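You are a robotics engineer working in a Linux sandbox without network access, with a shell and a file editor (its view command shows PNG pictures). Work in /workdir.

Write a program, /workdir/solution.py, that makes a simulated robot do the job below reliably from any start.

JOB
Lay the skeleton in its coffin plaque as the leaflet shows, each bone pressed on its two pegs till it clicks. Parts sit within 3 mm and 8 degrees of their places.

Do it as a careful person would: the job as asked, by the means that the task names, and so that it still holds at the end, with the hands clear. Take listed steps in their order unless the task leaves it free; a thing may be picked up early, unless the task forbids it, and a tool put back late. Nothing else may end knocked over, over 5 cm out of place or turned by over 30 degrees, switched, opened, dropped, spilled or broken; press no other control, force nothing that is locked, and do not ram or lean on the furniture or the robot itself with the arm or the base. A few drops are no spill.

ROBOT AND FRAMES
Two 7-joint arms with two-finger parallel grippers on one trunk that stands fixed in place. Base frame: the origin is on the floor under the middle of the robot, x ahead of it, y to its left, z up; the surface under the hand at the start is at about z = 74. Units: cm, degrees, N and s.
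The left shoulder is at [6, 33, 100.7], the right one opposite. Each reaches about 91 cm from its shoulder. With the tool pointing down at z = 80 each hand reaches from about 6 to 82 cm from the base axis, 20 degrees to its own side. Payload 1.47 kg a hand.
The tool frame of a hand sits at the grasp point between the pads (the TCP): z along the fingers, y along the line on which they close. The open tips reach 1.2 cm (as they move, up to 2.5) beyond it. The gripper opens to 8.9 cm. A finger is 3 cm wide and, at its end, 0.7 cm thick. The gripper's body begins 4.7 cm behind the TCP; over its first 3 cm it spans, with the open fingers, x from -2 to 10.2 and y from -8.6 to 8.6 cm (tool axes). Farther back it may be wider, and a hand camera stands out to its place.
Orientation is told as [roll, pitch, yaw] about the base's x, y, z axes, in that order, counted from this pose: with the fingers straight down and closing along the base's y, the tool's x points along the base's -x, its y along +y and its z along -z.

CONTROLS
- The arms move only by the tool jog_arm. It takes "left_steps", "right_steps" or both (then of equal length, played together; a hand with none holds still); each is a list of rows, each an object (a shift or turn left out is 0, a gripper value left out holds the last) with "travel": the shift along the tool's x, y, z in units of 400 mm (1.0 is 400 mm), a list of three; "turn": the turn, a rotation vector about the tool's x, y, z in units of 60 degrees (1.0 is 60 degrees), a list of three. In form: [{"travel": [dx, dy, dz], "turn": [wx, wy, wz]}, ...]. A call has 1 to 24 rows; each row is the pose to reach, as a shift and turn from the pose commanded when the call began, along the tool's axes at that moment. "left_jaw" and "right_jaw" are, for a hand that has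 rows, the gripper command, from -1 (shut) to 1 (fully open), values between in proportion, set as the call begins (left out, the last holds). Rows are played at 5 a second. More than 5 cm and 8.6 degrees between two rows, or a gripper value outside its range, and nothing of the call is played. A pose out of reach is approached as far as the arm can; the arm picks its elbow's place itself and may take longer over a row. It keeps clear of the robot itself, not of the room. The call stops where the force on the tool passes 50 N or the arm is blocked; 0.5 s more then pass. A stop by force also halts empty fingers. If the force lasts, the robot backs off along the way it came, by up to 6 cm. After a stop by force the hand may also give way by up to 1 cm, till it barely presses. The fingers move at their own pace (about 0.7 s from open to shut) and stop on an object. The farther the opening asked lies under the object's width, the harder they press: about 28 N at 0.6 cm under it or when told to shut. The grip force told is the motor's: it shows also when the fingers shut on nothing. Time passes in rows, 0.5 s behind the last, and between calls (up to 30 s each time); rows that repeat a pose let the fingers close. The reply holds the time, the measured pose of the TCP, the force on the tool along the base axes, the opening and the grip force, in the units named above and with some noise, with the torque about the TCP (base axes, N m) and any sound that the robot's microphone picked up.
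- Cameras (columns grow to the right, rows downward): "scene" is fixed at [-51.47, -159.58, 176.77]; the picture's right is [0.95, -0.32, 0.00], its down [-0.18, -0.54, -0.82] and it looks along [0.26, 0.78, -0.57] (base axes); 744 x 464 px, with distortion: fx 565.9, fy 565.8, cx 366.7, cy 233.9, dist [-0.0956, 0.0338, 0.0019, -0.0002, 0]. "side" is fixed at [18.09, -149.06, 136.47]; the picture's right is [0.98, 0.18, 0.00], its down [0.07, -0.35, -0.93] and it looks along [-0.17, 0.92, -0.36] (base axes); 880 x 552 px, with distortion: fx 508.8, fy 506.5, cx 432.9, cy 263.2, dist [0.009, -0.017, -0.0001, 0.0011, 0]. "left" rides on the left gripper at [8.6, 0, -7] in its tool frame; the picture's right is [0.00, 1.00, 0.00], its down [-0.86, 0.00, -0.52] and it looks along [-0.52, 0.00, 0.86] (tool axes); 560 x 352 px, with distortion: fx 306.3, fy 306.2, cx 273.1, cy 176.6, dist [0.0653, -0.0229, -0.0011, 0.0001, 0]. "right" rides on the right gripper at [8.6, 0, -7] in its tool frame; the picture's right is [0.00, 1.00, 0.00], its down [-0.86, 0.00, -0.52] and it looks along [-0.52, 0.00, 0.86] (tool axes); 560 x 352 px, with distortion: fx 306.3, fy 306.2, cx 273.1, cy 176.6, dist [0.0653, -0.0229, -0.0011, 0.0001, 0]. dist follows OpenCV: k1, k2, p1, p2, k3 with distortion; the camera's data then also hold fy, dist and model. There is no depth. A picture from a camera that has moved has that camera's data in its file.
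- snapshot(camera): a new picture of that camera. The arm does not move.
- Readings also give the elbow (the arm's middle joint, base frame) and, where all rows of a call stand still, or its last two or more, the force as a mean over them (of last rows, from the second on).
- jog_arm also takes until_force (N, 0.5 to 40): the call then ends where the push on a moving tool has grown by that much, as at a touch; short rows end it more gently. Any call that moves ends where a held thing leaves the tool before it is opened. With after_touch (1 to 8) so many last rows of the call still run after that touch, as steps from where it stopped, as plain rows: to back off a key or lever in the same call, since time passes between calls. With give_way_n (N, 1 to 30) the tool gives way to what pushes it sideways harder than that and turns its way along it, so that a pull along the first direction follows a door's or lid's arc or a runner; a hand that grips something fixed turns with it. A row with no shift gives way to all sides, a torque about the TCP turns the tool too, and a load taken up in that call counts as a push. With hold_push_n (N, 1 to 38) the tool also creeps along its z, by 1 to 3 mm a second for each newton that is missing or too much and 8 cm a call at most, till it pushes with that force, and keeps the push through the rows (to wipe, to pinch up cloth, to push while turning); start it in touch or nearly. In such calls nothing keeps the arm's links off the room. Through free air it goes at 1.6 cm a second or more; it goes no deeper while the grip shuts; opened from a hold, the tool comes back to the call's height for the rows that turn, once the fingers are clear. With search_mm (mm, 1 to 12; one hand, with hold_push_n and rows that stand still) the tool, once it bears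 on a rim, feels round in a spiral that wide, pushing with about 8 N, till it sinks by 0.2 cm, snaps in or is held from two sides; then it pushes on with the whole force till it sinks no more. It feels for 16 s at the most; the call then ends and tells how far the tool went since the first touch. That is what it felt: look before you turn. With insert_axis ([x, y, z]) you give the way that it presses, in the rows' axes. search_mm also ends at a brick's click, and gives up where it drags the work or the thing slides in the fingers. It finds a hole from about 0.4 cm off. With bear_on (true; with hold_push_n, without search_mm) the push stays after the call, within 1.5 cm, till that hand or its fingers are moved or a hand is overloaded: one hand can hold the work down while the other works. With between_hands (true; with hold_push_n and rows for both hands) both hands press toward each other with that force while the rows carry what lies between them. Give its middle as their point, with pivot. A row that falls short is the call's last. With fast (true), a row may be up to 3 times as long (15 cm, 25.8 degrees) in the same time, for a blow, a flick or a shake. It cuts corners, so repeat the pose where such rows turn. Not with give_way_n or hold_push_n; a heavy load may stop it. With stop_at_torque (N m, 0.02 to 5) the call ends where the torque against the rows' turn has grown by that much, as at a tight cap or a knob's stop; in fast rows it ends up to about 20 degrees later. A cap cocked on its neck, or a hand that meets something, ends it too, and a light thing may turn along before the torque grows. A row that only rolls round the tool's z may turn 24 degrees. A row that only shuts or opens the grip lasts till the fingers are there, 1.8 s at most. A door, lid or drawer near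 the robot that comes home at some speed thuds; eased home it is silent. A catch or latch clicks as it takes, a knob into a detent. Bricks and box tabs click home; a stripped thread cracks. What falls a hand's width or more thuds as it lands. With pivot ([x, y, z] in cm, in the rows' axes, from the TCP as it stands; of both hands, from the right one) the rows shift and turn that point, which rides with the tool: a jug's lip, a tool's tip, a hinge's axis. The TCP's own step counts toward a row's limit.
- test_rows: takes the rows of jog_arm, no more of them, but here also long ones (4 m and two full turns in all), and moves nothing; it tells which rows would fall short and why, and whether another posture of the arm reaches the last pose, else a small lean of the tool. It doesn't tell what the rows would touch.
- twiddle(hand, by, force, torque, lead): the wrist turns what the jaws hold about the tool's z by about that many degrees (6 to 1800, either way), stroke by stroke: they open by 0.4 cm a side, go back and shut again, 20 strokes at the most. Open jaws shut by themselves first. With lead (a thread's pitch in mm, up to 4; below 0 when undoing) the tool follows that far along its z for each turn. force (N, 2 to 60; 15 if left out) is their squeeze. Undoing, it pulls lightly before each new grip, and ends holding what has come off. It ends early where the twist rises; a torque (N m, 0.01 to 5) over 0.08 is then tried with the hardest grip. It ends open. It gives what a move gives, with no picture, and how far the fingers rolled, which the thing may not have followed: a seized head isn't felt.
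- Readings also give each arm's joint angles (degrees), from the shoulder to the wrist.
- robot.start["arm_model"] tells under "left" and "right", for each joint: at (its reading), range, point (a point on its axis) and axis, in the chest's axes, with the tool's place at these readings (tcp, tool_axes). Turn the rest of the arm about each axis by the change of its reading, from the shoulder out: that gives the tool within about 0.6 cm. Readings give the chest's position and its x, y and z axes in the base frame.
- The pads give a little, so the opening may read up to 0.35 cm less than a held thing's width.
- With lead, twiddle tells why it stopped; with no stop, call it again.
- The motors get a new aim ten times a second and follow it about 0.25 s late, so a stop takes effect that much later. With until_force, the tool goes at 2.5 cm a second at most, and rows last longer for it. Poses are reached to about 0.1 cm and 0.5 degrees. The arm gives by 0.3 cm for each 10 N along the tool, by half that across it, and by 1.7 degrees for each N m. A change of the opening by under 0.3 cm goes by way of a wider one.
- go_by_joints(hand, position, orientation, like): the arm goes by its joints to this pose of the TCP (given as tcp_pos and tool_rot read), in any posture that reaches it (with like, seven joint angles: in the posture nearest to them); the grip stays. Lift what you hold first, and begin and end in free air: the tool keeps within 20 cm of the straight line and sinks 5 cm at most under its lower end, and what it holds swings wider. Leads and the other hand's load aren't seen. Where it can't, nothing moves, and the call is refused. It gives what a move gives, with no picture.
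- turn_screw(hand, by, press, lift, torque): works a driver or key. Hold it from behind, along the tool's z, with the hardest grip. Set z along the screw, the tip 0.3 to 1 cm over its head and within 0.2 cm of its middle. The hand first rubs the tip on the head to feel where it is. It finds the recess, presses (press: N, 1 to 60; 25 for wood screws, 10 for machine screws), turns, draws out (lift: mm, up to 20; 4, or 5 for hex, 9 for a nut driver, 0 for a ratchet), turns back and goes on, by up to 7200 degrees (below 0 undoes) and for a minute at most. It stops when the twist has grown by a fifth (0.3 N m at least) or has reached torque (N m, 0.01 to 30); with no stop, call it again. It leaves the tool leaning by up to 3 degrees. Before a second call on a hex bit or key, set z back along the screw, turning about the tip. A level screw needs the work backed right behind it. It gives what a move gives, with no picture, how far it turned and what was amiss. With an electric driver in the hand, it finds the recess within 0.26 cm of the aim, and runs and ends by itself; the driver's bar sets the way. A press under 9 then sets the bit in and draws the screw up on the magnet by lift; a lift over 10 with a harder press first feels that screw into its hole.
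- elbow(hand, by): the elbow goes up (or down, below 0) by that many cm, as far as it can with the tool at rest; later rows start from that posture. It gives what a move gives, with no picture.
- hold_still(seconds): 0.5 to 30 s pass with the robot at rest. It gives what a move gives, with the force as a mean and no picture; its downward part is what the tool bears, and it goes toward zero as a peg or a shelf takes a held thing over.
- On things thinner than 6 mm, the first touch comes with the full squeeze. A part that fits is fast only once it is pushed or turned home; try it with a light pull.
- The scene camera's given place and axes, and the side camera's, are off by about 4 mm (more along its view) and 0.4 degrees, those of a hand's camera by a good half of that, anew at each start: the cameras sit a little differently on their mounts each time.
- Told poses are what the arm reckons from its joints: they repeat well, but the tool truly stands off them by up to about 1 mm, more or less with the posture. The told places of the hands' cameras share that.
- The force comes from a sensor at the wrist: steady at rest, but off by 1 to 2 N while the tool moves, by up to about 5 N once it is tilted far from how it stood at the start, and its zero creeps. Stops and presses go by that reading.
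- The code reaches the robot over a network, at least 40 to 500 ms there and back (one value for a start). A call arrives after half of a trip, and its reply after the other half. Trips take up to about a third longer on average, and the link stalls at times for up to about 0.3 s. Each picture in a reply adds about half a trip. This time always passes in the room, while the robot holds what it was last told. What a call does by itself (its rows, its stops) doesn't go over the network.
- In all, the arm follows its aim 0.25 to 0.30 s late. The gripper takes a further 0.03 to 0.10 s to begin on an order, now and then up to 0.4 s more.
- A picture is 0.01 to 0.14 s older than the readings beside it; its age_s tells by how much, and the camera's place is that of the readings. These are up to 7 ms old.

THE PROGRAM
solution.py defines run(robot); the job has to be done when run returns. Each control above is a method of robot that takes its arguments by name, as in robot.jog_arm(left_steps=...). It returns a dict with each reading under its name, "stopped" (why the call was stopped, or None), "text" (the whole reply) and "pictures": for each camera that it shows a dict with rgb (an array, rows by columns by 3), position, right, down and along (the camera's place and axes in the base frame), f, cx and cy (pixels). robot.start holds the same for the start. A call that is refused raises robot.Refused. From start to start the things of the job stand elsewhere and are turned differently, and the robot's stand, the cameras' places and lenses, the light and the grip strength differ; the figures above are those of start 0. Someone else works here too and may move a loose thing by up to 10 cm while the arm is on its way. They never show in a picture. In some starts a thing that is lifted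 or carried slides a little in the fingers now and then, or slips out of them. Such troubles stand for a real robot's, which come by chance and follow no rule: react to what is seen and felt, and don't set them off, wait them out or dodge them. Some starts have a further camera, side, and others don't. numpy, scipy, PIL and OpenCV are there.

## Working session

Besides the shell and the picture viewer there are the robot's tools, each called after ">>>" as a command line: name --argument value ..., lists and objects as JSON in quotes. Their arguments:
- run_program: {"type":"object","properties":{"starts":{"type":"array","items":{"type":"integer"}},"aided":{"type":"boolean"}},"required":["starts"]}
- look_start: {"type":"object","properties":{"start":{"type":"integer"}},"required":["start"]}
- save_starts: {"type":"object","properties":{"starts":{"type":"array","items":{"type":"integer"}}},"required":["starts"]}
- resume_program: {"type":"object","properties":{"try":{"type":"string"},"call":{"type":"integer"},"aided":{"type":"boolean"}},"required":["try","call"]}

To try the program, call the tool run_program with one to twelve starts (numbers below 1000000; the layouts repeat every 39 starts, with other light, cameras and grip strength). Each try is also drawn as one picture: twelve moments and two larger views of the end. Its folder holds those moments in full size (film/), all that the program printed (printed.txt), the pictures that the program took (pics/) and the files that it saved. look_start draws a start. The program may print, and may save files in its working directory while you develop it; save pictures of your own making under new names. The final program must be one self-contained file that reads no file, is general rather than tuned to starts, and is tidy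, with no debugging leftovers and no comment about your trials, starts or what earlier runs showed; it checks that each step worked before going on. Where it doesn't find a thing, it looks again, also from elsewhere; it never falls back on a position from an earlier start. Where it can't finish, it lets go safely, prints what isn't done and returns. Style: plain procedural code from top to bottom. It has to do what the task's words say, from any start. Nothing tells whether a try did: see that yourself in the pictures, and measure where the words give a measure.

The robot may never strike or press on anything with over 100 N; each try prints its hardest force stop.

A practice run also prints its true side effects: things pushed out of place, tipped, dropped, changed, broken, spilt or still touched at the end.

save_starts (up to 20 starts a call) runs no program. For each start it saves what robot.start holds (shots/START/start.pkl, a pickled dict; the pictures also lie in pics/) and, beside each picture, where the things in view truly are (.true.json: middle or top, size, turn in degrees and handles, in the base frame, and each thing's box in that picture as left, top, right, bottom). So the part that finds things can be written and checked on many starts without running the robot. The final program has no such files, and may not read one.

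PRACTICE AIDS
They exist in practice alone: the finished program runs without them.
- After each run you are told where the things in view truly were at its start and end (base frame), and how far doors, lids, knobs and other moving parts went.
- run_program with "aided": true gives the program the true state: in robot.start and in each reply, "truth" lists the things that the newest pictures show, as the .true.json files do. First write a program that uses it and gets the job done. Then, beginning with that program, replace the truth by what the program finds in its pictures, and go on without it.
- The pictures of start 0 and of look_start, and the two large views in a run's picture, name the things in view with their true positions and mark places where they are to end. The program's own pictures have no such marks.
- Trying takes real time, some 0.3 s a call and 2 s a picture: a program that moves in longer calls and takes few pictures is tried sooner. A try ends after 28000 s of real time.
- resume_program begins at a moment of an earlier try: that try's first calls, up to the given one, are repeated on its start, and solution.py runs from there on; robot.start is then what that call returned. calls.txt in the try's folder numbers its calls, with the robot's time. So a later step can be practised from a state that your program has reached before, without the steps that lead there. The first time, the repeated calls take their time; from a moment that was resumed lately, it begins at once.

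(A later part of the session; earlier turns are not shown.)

View /workdir/v/r0.png

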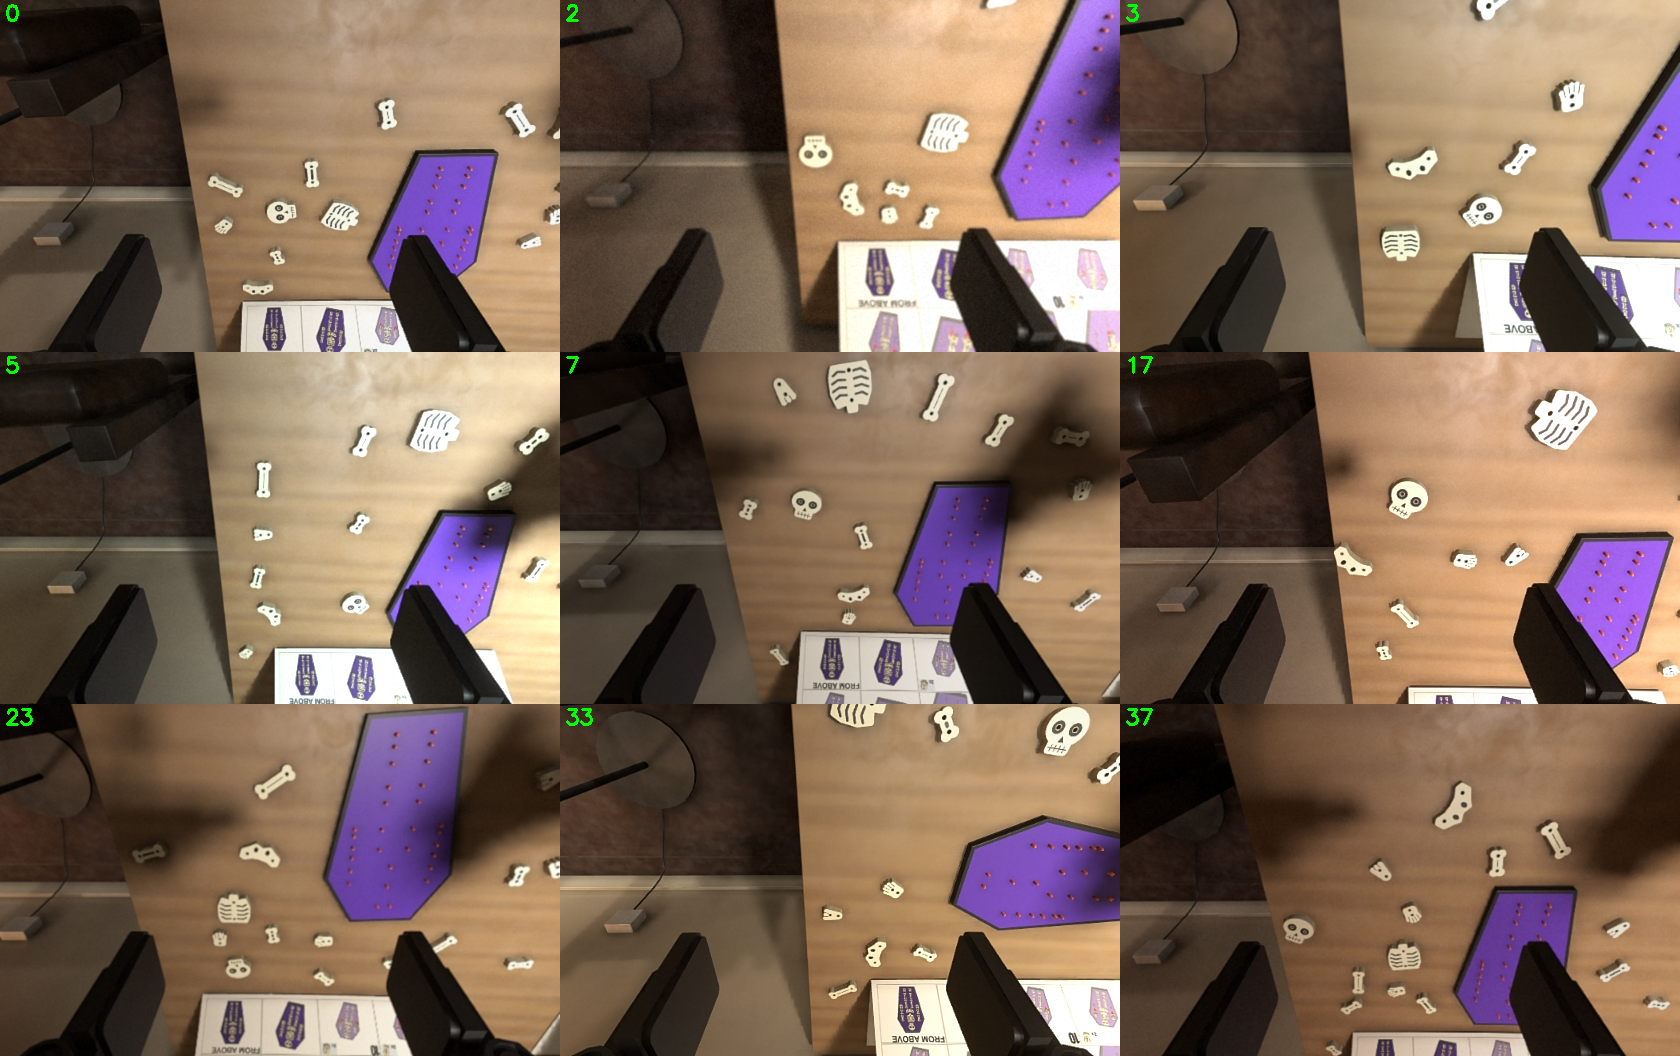

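View /workdir/v/s0.png

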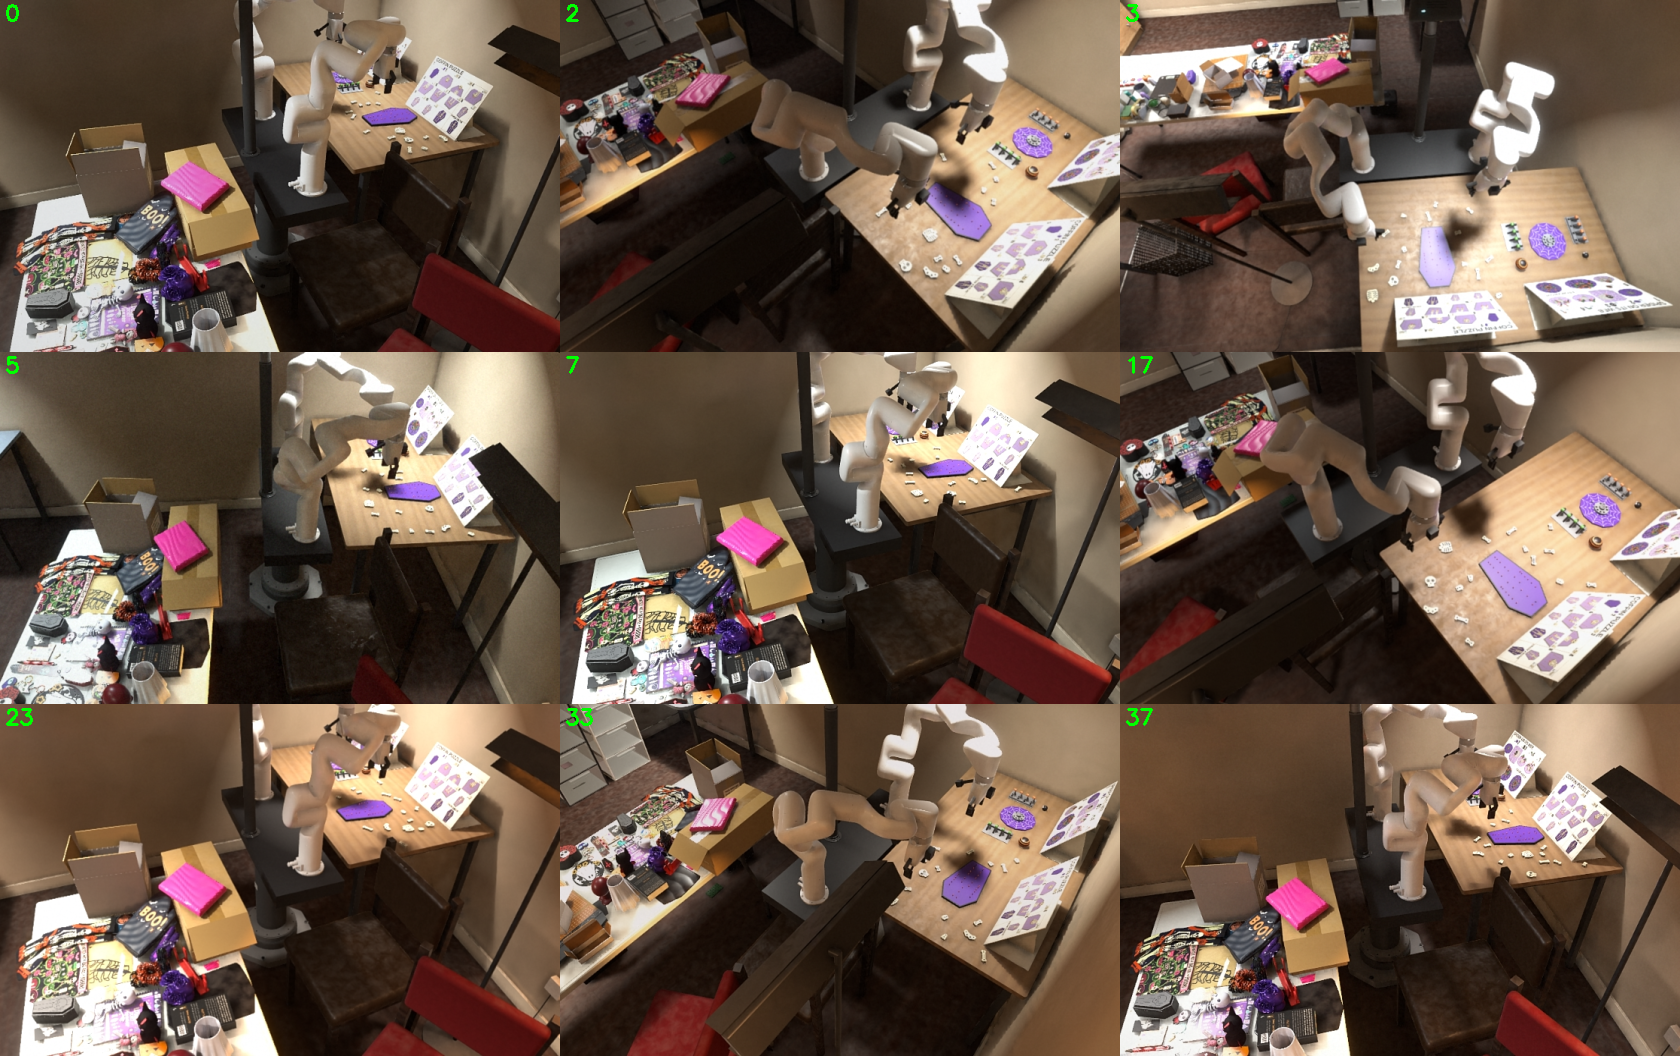

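```bash
cd /workdir; cat > lib0.py <<'E'
import numpy as np, cv2, pickle, time
from scipy.spatial.transform import Rotation as Rot
R0=np.diag([-1.,1,-1])
def rot_of(rpy): return Rot.from_euler('xyz',rpy,degrees=True).as_matrix()@R0
class S: pass
def pose(r,h): return np.array(r[h+'_tcp_pos'],float), rot_of(r[h+'_tool_rot'])
def rows_to(p0,R_0,p1,R1,step=4.5,ang=8.0):
    d=R_0.T@(np.array(p1,float)-p0); w=Rot.from_matrix(R_0.T@R1).as_rotvec(degrees=True)
    n=max(1,int(np.ceil(max(np.linalg.norm(d)/step,np.linalg.norm(w)/ang))))
    return [dict(travel=list(d*(i+1)/n/40),turn=list(w*(i+1)/n/60)) for i in range(n)]
def move(robot,h,p,R,hold=1,**kw):
    while True:
        p0,Ra=pose(S.r,h)
        rows=rows_to(p0,Ra,p,R)
        last=len(rows)+hold<=24
        rows=(rows+[rows[-1]]*hold)[:24]
        S.r=robot.jog_arm(**{h+'_steps':rows},**kw)
        if last or S.r['stopped']: break
    p0,Ra=pose(S.r,h)
    print('move',h,np.round(p,2),'->',p0,S.r[h+'_tool_rot'],S.r['stopped'],'t',S.r['time'],'pics',list(S.r.get('pictures',{})), S.r[h+'_joint angles'])
    return S.r
def snap(robot,h,name):
    r=robot.snapshot(camera=h)
    pickle.dump(r,open(name+'.pkl','wb'))
    return r
CAM=np.array([8.6,0,-7.])
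def cam_at(robot,h,c,rpy):
    R=rot_of(rpy); return move(robot,h,np.array(c)-R@CAM,R,hold=2)
E
cat lib0.py > solution.py; cat >> solution.py <<'E'
def run(robot):
    S.r=robot.start
    print([k for k in dir(robot) if not k.startswith('_')])
    T=robot.start['truth']; print(type(T)); print(T)
    move(robot,'left',[35,45,105],rot_of([0,0,0]))
    print(S.r['text'])
    cam_at(robot,'right',[68,10,104],[0,31,0]); r=snap(robot,'right','a0'); print(r['text']); print(r.keys())
    cam_at(robot,'right',[75,10,92],[0,31,0]); snap(robot,'right','a1')
    cam_at(robot,'right',[62,10,92],[0,31,0]); snap(robot,'right','a2')
    cam_at(robot,'right',[65,-9,92],[0,31,0]); snap(robot,'right','a3')
    cam_at(robot,'right',[68,-17,92],[0,31,0]); snap(robot,'right','a4')
    cam_at(robot,'right',[68,-5,108],[0,-25,0]); snap(robot,'right','a5')
    cam_at(robot,'right',[74,-10,102],[0,-20,0]); snap(robot,'right','a6')
    cam_at(robot,'right',[74,4,102],[0,-20,0]); snap(robot,'right','a7')
    cam_at(robot,'right',[74,14,102],[0,-20,0]); snap(robot,'right','a8')
E
```

```text
(no output)
```

>>> run_program --starts '[0]' --aided true

```text
start 0: the program ran to its end; ended at 19 s after 19 calls; force stops 0; side effects: none; picture: runs/004_start0/film.png
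truly, at the start (base frame, cm): coffin plaque middle [67.9, 9.9, 75.0], turned -89.0 degrees; flat skeleton ribcage middle [65.1, -4.2, 74.5], turned 156.0 degrees; flat skeleton skull middle [64.1, -13.5, 74.5], turned -173.0 degrees; flat skeleton pelvis middle [81.6, -17.5, 74.5], turned 89.0 degrees; thigh bone middle [49.5, 15.8, 74.5], turned 135.0 degrees; thigh bone middle [59.4, -21.7, 74.5], turned 151.0 degrees; shin bone middle [49.9, 21.4, 74.5], turned 92.0 degrees; shin bone middle [57.3, -9.3, 74.5], turned 97.0 degrees; flat skeleton foot middle [69.9, 25.6, 74.5], turned -150.0 degrees; flat skeleton foot middle [59.6, 26.9, 74.5], turned -7.0 degrees; upper arm bone middle [57.9, 31.5, 74.5], turned 100.0 degrees; upper arm bone middle [48.6, -0.5, 74.5], turned 108.0 degrees; forearm bone middle [76.9, 38.5, 74.5], turned -150.0 degrees; forearm bone middle [73.6, -14.1, 74.5], turned 110.0 degrees; flat skeleton hand middle [64.5, 27.2, 74.5], turned -72.0 degrees; flat skeleton hand middle [66.9, -22.7, 74.5], turned 48.0 degrees
truly, at the end (base frame, cm): coffin plaque middle [67.9, 9.9, 75.0], turned -89.0 degrees; flat skeleton ribcage middle [65.1, -4.2, 74.5], turned 156.0 degrees; flat skeleton skull middle [64.1, -13.5, 74.5], turned -173.0 degrees; flat skeleton pelvis middle [81.6, -17.5, 74.5], turned 89.0 degrees; thigh bone middle [49.5, 15.8, 74.5], turned 135.0 degrees; thigh bone middle [59.4, -21.7, 74.5], turned 151.0 degrees; shin bone middle [49.9, 21.4, 74.5], turned 92.0 degrees; shin bone middle [57.3, -9.3, 74.5], turned 97.0 degrees; flat skeleton foot middle [69.9, 25.6, 74.5], turned -150.0 degrees; flat skeleton foot middle [59.6, 26.9, 74.5], turned -7.0 degrees; upper arm bone middle [57.9, 31.5, 74.5], turned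 100.0 degrees; upper arm bone middle [48.6, -0.5, 74.5], turned 108.0 degrees; forearm bone middle [76.9, 38.5, 74.5], turned -150.0 degrees; forearm bone middle [73.6, -14.1, 74.5], turned 110.0 degrees; flat skeleton hand middle [64.5, 27.2, 74.5], turned -72.0 degrees; flat skeleton hand middle [66.9, -22.7, 74.5], turned 48.0 degrees
ot_top_z': [74.0, 75.1]}, {'name': 'flat skeleton hand', 'centre': [64.5, 27.2, 74.5], 'size': [2.2, 2.8, 1.1], 'yaw': -72.0, 'tilt': 0, 'foot_top_z': [74.0, 75.1]}, {'name': 'flat skeleton hand', 'centre': [66.9, -22.7, 74.5], 'size': [2.2, 2.8, 1.1], 'yaw': 48.0, 'tilt': 0, 'foot_top_z': [74.0, 75.1]}]
move left [ 35  45 105] -> [ 34.93  45.02 105.  ] [-0.2, 0.0, -0.1] None t 1.8 pics [] [48.5, -55.7, -44.5, 129.9, -35.4, 95.1, -164.3]
time: 1.8
left_tcp_pos: [34.93, 45.02, 105.0]
left_tool_rot: [-0.2, 0.0, -0.1]
left_force: [0.3, 0.3, 0.2]
left_moment: [-0.05, 0.05, 0.0]
left_gripper_width: 8.89
left_grip_force: 0.2
left_joint angles: [48.5, -55.7, -44.5, 129.9, -35.4, 95.1, -164.3]
left_elbow: [-5.92, 52.01, 120.29]
right_tcp_pos: [43.89, -14.63, 105.13]
right_tool_rot: [0.0, 0.0, 0.0]
right_force: [-0.4, 0.1, 0.0]
right_moment: [-0.02, -0.06, 0.01]
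right_gripper_width: 8.89
right_grip_force: 0.0
right_joint angles: [83.3, -18.8, -49.5, 114.8, -14.5, 78.0, -141.6]
right_elbow: [9.21, -39.6, 129.5]
left joints allow a turn about the tool's z of: [60.0, -360.0]
chest position: [-0.01, -0.01, 100.71]
chest axes: [[1.0, 0.0001, 0.0], [-0.0001, 1.0, 0.0], [0.0, 0.0, 1.0]]
move right [71.77 10.   93.57] -> [58.78 -1.48 99.08] [-0.1, 16.4, 0.1] None t 4.5 pics [] [35.3, 60.1, -39.1, 23.1, 40.1, 116.5, -157.4]
taken
dict_keys(['stopped', 'text', 'taken', 'truth', 'pictures'])
move right [78.77 10.   81.57] -> [58.83 -1.5  98.81] [-0.1, 16.6, 0.1] None t 7.0 pics [] [35.4, 59.7, -37.6, 24.2, 38.6, 115.8, -157.4]
move right [65.77 10.   81.57] -> [58.84 -1.43 98.7 ] [-0.2, 16.6, 0.1] None t 8.4 pics [] [34.5, 60.8, -37.1, 21.9, 38.8, 116.5, -156.8]
move right [68.77 -9.   81.57] -> [59.3  -1.84 97.82] [0.3, 17.1, 0.1] None t 10.4 pics [] [32.8, 62.5, -36.0, 19.9, 39.1, 116.7, -156.8]
move right [ 71.77 -17.    81.57] -> [60.14 -3.23 96.31] [0.2, 18.1, 0.1] None t 12.2 pics [] [31.7, 62.8, -34.3, 21.9, 37.2, 115.5, -158.6]
move right [ 78.75  -5.   105.29] -> [65.08 -3.8  98.87] [0.1, 5.6, -0.1] None t 14.2 pics [] [27.3, 56.6, -7.9, 26.9, 9.0, 101.8, -155.7]
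move right [ 84.48 -10.    98.36] -> [65.96 -4.16 98.7 ] [0.3, 4.4, -0.2] None t 15.9 pics [] [26.7, 57.8, -8.0, 25.3, 8.9, 101.1, -156.2]
move right [84.48  4.   98.36] -> [66.07 -4.08 98.69] [0.1, 4.0, -0.2] None t 17.3 pics [] [26.8, 57.9, -7.5, 25.1, 8.2, 100.8, -156.0]
move right [84.48 14.   98.36] -> [66.19 -3.95 98.59] [0.2, 3.8, -0.2] None t 18.7 pics [] [26.7, 58.7, -7.4, 23.9, 8.1, 101.0, -155.8]
```

```bash
cd /workdir; ls -R runs/004_start0 | head -60; head -c 1500 runs/004_start0/printed.txt; cat runs/004_start0/calls.txt | cut -c1-200
```

```text
runs/004_start0:
a0.pkl
a1.pkl
a2.pkl
a3.pkl
a4.pkl
a5.pkl
a6.pkl
a7.pkl
a8.pkl
calls.txt
film
film.png
pics
printed.txt
solution.py

runs/004_start0/film:
00_0s.png
01_0s.png
02_7s.png
03_7s.png
04_7s.png
05_12s.png
06_12s.png
07_17s.png
08_17s.png
09_17s.png
10_19s.png
11_19s.png

runs/004_start0/pics:
000_left.json
000_left.png
000_right.json
000_right.png
000_scene.json
000_scene.png
000_side.json
000_side.png
003_right.json
003_right.png
006_right.json
006_right.png
008_right.json
008_right.png
010_right.json
010_right.png
013_right.json
013_right.png
015_right.json
015_right.png
017_right.json
017_right.png
020_right.json
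020_right.png
022_right.json
022_right.png
['Refused', 'start']
<class 'list'>
[{'name': 'coffin plaque', 'centre': [67.9, 9.9, 75.0], 'size': [17.4, 28.0, 2.0], 'yaw': -89.0, 'tilt': 0, 'foot_top_z': [74.0, 76.0]}, {'name': 'flat skeleton ribcage', 'centre': [65.1, -4.2, 74.5], 'size': [4.8, 5.2, 1.1], 'yaw': 156.0, 'tilt': 0, 'foot_top_z': [74.0, 75.1]}, {'name': 'flat skeleton skull', 'centre': [64.1, -13.5, 74.5], 'size': [4.2, 4.4, 1.1], 'yaw': -173.0, 'tilt': 0, 'foot_top_z': [74.0, 75.1]}, {'name': 'flat skeleton pelvis', 'centre': [81.6, -17.5, 74.5], 'size': [5.4, 2.7, 1.1], 'yaw': 89.0, 'tilt': 0, 'foot_top_z': [74.0, 75.1]}, {'name': 'thigh bone', 'centre': [49.5, 15.8, 74.5], 'size': [1.9, 5.0, 1.1], 'yaw': 135.0, 'tilt': 0, 'foot_top_z': [74.0, 75.1]}, {'name': 'thigh bone', 'centre': [59.4, -21.7, 74.5], 'size': [1.9, 5.0, 1.1], 'yaw': 151.0, 'tilt': 0, 'foot_top_z': [74.0, 75.1]}, {'name': 'shin bone', 'centre': [49.9, 21.4, 74.5], 'size': [1.9, 4.2, 1.1], 'yaw': 92.0, 'tilt': 0, 'foot_top_z': [74.0, 75.1]}, {'name': 'shin bone', 'centre': [57.3, -9.3, 74.5], 'size': [1.9, 4.2, 1.1], 'yaw': 97.0, 'tilt': 0, 'foot_top_z': [74.0, 75.1]}, {'name': 'flat skeleton foot', 'centre': [69.9, 25.6, 74.5], 'size': [2.0, 2.8, 1.1], 'yaw': -150.0, 'tilt': 0, 'foot_top_z': [74.0, 75.1]}, {'name': 'flat skeleton foot', 'centre': [59.6, 26.9, 74.5], 'size': [2.0, 2.8, 1.1], 'yaw': -7.0, 'tilt': 0, 'foot_top_z': [74.0, 75.1]}, {'name': 'upper arm bone', 'centre': [57.9, 31.5, 74.5], 'size': [1.9, 3.7, 1.1], 'yaw': 100.01 1.8 s jog_arm
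2 4.5 s jog_arm
3 4.8 s snapshot
4 7.0 s jog_arm
5 7.2 s snapshot
6 8.4 s jog_arm
7 8.7 s snapshot
8 10.4 s jog_arm
9 10.7 s snapshot
10 12.2 s jog_arm
11 12.5 s snapshot
12 14.2 s jog_arm
13 14.5 s snapshot
14 15.9 s jog_arm
15 16.1 s snapshot
16 17.3 s jog_arm
17 17.6 s snapshot
18 18.7 s jog_arm
19 19.0 s snapshot
```

View /workdir/runs/004_start0/film.png

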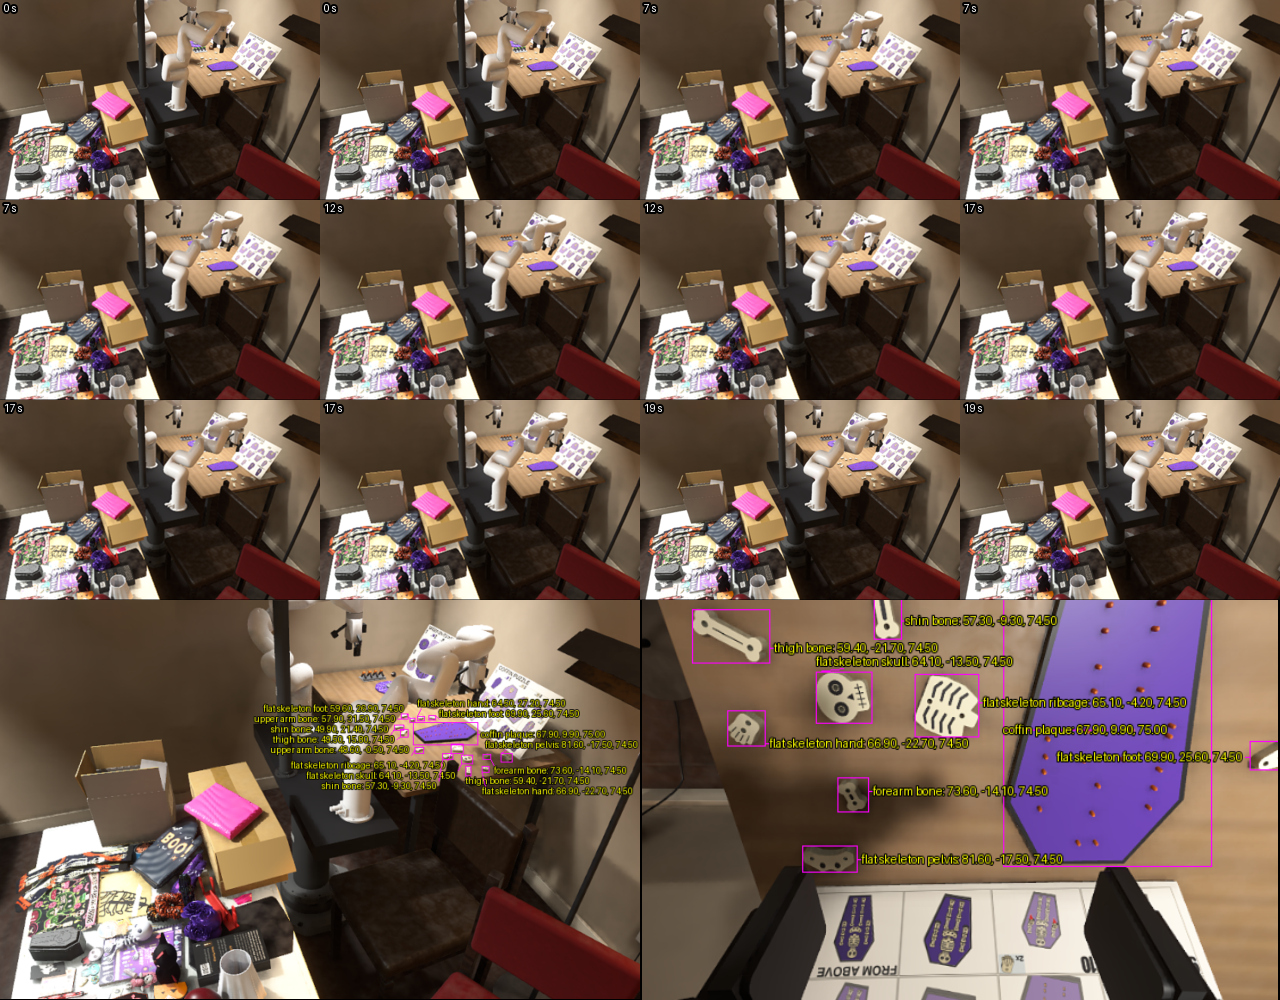

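```bash
cd /workdir; cat >> lib0.py <<'E'
def tilt_R(yaw,lean):
    # camera side (tool x) points to azimuth yaw; fingers lean toward that azimuth by lean
    return Rot.from_euler('z',yaw,degrees=True).as_matrix()@Rot.from_euler('y',-lean,degrees=True).as_matrix()@np.diag([1.,-1,-1])
def cam_R(robot,h,c,R):
    return move(robot,h,np.array(c)-R@CAM,R,hold=2)
E
cat lib0.py > solution.py; cat >> solution.py <<'E'
def run(robot):
    S.r=robot.start
    move(robot,'left',[30,45,105],rot_of([0,0,0]))
    move(robot,'right',[50,-15,100],rot_of([0,0,0]))
    cam_at(robot,'right',[58,-7,108],[0,-28,0]); snap(robot,'right','b0')
    k=1
    for y in (-19,-8,3):
        cam_at(robot,'right',[69,y,102],[0,-22,0]); snap(robot,'right','b%d'%k); k+=1
    for y in (3,-8,-19):
        cam_at(robot,'right',[66,y,95],[0,-18,0]); snap(robot,'right','b%d'%k); k+=1
    move(robot,'right',[50,-10,98],rot_of([0,0,0]))
    move(robot,'right',[50,-10,98],tilt_R(90,0))
    move(robot,'right',[50,-10,98],tilt_R(10,0))
    print(S.r['text'])
    cam_R(robot,'right',[59,-1,108],tilt_R(0,31)); snap(robot,'right','c0')
    cam_R(robot,'right',[66,-1,92],tilt_R(0,31)); snap(robot,'right','c1')
    cam_R(robot,'right',[59,-1,92],tilt_R(0,31)); snap(robot,'right','c2')
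    cam_R(robot,'right',[51,-1,92],tilt_R(0,31)); snap(robot,'right','c3')
    for i,t in enumerate(robot.start['truth']):
        c=t['centre']
        if 'plaque' in t['name'] or c[1]>3 or c[0]>74 or c[0]<44: continue
        cam_R(robot,'right',[c[0],c[1],90],tilt_R(0,31)); snap(robot,'right','d%d'%i)
    print(S.r['text'])
E
```

```text
(no output)
```

>>> run_program --starts '[3]' --aided true

```text
start 3: the program ran to its end; ended at 46 s after 37 calls; force stops 0; side effects: none; picture: runs/005_start3/film.png
truly, at the start (base frame, cm): coffin plaque middle [59.4, -0.7, 75.0], turned -90.0 degrees; flat skeleton ribcage middle [74.5, -31.3, 74.5], turned 93.0 degrees; flat skeleton skull middle [68.9, -21.5, 74.5], turned 38.0 degrees; flat skeleton pelvis middle [62.6, -30.0, 74.5], turned 111.0 degrees; thigh bone middle [69.6, 17.6, 74.5], turned 85.0 degrees; thigh bone middle [39.8, -1.3, 74.5], turned -79.0 degrees; shin bone middle [63.5, 24.6, 74.5], turned 31.0 degrees; shin bone middle [46.5, -23.3, 74.5], turned 37.0 degrees; flat skeleton foot middle [64.5, 12.3, 74.5], turned -10.0 degrees; flat skeleton foot middle [38.3, -13.6, 74.5], turned -23.0 degrees; upper arm bone middle [38.6, 20.2, 74.5], turned 132.0 degrees; upper arm bone middle [61.7, -18.6, 74.5], turned -115.0 degrees; forearm bone middle [33.9, 3.3, 74.5], turned 68.0 degrees; forearm bone middle [49.3, 11.9, 74.5], turned 9.0 degrees; flat skeleton hand middle [79.8, 25.0, 74.5], turned 15.0 degrees; flat skeleton hand middle [54.9, -15.2, 74.5], turned -71.0 degrees
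truly, at the end (base frame, cm): coffin plaque middle [59.4, -0.7, 75.0], turned -90.0 degrees; flat skeleton ribcage middle [74.5, -31.3, 74.5], turned 93.0 degrees; flat skeleton skull middle [68.9, -21.5, 74.5], turned 38.0 degrees; flat skeleton pelvis middle [62.6, -30.0, 74.5], turned 111.0 degrees; thigh bone middle [69.6, 17.6, 74.5], turned 85.0 degrees; thigh bone middle [39.8, -1.3, 74.5], turned -79.0 degrees; shin bone middle [63.5, 24.6, 74.5], turned 31.0 degrees; shin bone middle [46.5, -23.3, 74.5], turned 37.0 degrees; flat skeleton foot middle [64.5, 12.3, 74.5], turned -10.0 degrees; flat skeleton foot middle [38.3, -13.6, 74.5], turned -23.0 degrees; upper arm bone middle [38.6, 20.2, 74.5], turned 132.0 degrees; upper arm bone middle [61.7, -18.6, 74.5], turned -115.0 degrees; forearm bone middle [33.9, 3.3, 74.5], turned 68.0 degrees; forearm bone middle [49.3, 11.9, 74.5], turned 9.0 degrees; flat skeleton hand middle [79.8, 25.0, 74.5], turned 15.0 degrees; flat skeleton hand middle [54.9, -15.2, 74.5], turned -71.0 degrees
-0.1, -0.1, 0.2]
right_moment: [0.01, -0.01, -0.01]
right_gripper_width: 8.89
right_grip_force: 0.2
right_joint angles: [134.3, -42.1, -86.1, 106.3, -42.7, 80.6, 48.5]
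right_elbow: [23.29, -43.2, 122.69]
right joints allow a turn about the tool's z of: [150.0, -240.0]
chest position: [0.0, 0.0, 100.69]
chest axes: [[1.0, 0.0, 0.0], [0.0, 1.0, 0.0], [0.0, 0.0, 1.0]]
move right [55.23 -1.   97.57] -> [55.13 -0.99 97.62] [-0.5, 31.1, 179.9] None t 28.5 pics [] [147.4, -30.5, -97.9, 112.7, -66.7, 55.7, 79.3]
move right [62.23 -1.   81.57] -> [62.25 -1.05 81.5 ] [0.3, 31.0, 180.0] None t 30.9 pics [] [166.1, -50.7, -122.1, 103.0, -89.2, 50.2, 88.6]
move right [55.23 -1.   81.57] -> [55.23 -1.05 81.64] [0.0, 31.1, -179.9] None t 32.7 pics [] [162.4, -42.8, -118.8, 116.2, -89.8, 48.7, 97.7]
move right [47.23 -1.   81.57] -> [47.2  -1.01 81.53] [0.0, 31.1, -179.9] None t 34.5 pics [] [159.4, -34.9, -113.1, 128.8, -89.2, 48.0, 107.5]
move right [ 65.13 -21.5   79.57] -> [ 65.14 -21.51  79.53] [0.1, 30.8, 180.0] None t 37.4 pics [] [139.7, -45.2, -125.4, 114.8, -93.5, 32.2, 77.6]
move right [ 58.83 -30.    79.57] -> [ 58.79 -29.98  79.55] [0.1, 30.9, 180.0] None t 39.4 pics [] [123.2, -34.7, -124.8, 129.1, -99.6, 20.7, 79.5]
move right [ 42.73 -23.3   79.57] -> [ 42.69 -23.24  79.49] [-0.1, 31.1, 180.0] None t 41.6 pics [] [103.2, -5.1, -95.8, 152.9, -119.7, 9.3, 123.7]
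move right [ 57.93 -18.6   79.57] -> [ 57.96 -18.67  79.64] [-0.1, 31.1, 180.0] None t 43.8 pics [] [136.4, -37.4, -120.6, 127.6, -99.0, 31.8, 90.7]
move right [ 51.13 -15.2   79.57] -> [ 51.18 -15.22  79.61] [-0.1, 30.9, 179.8] None t 45.7 pics [] [135.7, -30.4, -114.6, 137.4, -100.0, 32.8, 101.7]
time: 45.7
left_tcp_pos: [30.0, 45.0, 104.93]
left_tool_rot: [0.0, 0.0, 0.0]
left_force: [0.1, -0.3, -0.2]
left_mean force: [0.19, -0.18, -0.13]
left_moment: [0.04, 0.01, 0.0]
left_gripper_width: 8.89
left_grip_force: 0.1
left_joint angles: [40.2, -62.3, -38.0, 135.8, -33.4, 98.7, -165.6]
left_elbow: [-10.18, 51.0, 118.01]
right_tcp_pos: [51.18, -15.22, 79.61]
right_tool_rot: [-0.1, 30.9, 179.8]
right_force: [-0.7, -0.2, 0.1]
right_mean force: [-1.1, -0.1, 0.23]
right_moment: [0.01, -0.05, 0.0]
right_gripper_width: 8.89
right_grip_force: 0.1
right_joint angles: [135.7, -30.4, -114.6, 137.4, -100.0, 32.8, 101.7]
right_elbow: [21.3, -41.28, 124.9]
right joints allow a turn about the tool's z of: [80.0, -280.0]
chest position: [0.0, 0.0, 100.69]
chest axes: [[1.0, 0.0, 0.0], [0.0, 1.0, 0.0], [0.0, 0.0, 1.0]]
```

```bash
cd /workdir; cat > show.py <<'E'
import pickle,numpy as np,cv2,sys
# show.py out scale cols flip files...
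out,sc,cols,flip=sys.argv[1],float(sys.argv[2]),int(sys.argv[3]),int(sys.argv[4])
ims=[]
for f in sys.argv[5:]:
    if f.endswith('.pkl'):
        d=pickle.load(open(f,'rb')); p=list(d['pictures'].values())[0] if 'pictures' in d else d
        im=p['rgb'][:,:,::-1].copy()
    else: im=cv2.imread(f)
    if flip: im=im[::-1,::-1].copy()
    im=cv2.resize(im,None,fx=sc,fy=sc,interpolation=cv2.INTER_CUBIC if sc>=1 else cv2.INTER_AREA)
    cv2.putText(im,f.split('/')[-1][:-4],(5,15),0,0.5,(0,255,0),1)
    ims.append(im)
while len(ims)%cols: ims.append(ims[0]*0)
cv2.imwrite(out,np.vstack([np.hstack(ims[i:i+cols]) for i in range(0,len(ims),cols)]))
E
R=runs/005_start3; python3 show.py v/a.png 2.5 1 1 $R/b0.pkl; python3 show.py v/b.png 1.5 2 1 $R/b[1-6].pkl;  python3 show.py v/c.png 1.5 2 0 $R/c[0-3].pkl; python3 show.py v/d.png 1.5 2 0 $R/d*.pkl; grep move $R/printed.txt | head -12
```

```text
move left [ 30  45 105] -> [ 30.    45.01 104.93] [-0.1, -0.1, 0.0] None t 2.5 pics [] [40.2, -62.3, -38.0, 135.8, -33.4, 98.8, -165.6]
move right [ 50 -15 100] -> [ 49.96 -15.06 100.03] [-0.1, -0.1, -0.1] None t 4.3 pics [] [118.6, -26.7, -83.8, 110.3, -27.6, 74.6, -136.5]
move right [ 68.88  -7.   105.86] -> [ 68.93  -6.95 105.79] [0.1, -27.7, 0.1] None t 6.5 pics [] [161.0, -37.0, -114.4, 80.3, -54.8, 64.9, -128.7]
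move right [ 79.6  -19.    98.73] -> [ 79.61 -19.09  98.71] [0.0, -22.0, 0.1] None t 8.7 pics [] [164.1, -55.1, -121.2, 57.1, -56.2, 68.4, -147.6]
move right [79.6  -8.   98.73] -> [ 79.49 -10.49  98.7 ] [0.1, -22.1, 0.0] None t 10.8 pics [] [175.8, -72.1, -89.6, 41.4, -91.8, 86.0, -142.5]
move right [79.6   3.   98.73] -> [ 79.43 -10.19  98.73] [0.0, -22.7, 0.0] None t 12.1 pics [] [175.2, -72.0, -89.7, 42.9, -92.1, 85.6, -141.5]
move right [76.34  3.   91.  ] -> [79.09 -9.48 98.24] [0.0, -22.6, 0.0] None t 13.3 pics [] [174.9, -72.3, -89.8, 44.5, -92.1, 85.3, -140.2]
move right [76.34 -8.   91.  ] -> [76.41 -7.99 90.98] [0.3, -17.9, -0.1] None t 15.1 pics [] [169.7, -76.6, -91.1, 56.2, -90.9, 83.9, -133.6]
move right [ 76.34 -19.    91.  ] -> [ 76.27 -19.    91.13] [-0.1, -18.0, -0.1] None t 17.3 pics [] [151.7, -76.5, -88.3, 70.7, -90.2, 82.9, -136.5]
move right [ 50 -10  98] -> [ 49.99 -10.03  97.96] [0.1, 0.0, -0.1] None t 19.9 pics [] [140.9, -68.9, -72.1, 103.8, -64.7, 101.1, -109.4]
move right [ 50 -10  98] -> [50.02 -9.97 98.03] [-0.2, -0.2, -89.7] None t 23.3 pics [] [137.5, -56.0, -79.2, 104.4, -54.4, 90.9, -24.9]
move right [ 50 -10  98] -> [ 50.07 -10.01  97.99] [0.1, 0.0, -170.3] None t 26.4 pics [] [134.3, -42.1, -86.1, 106.3, -42.7, 80.6, 48.5]
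```

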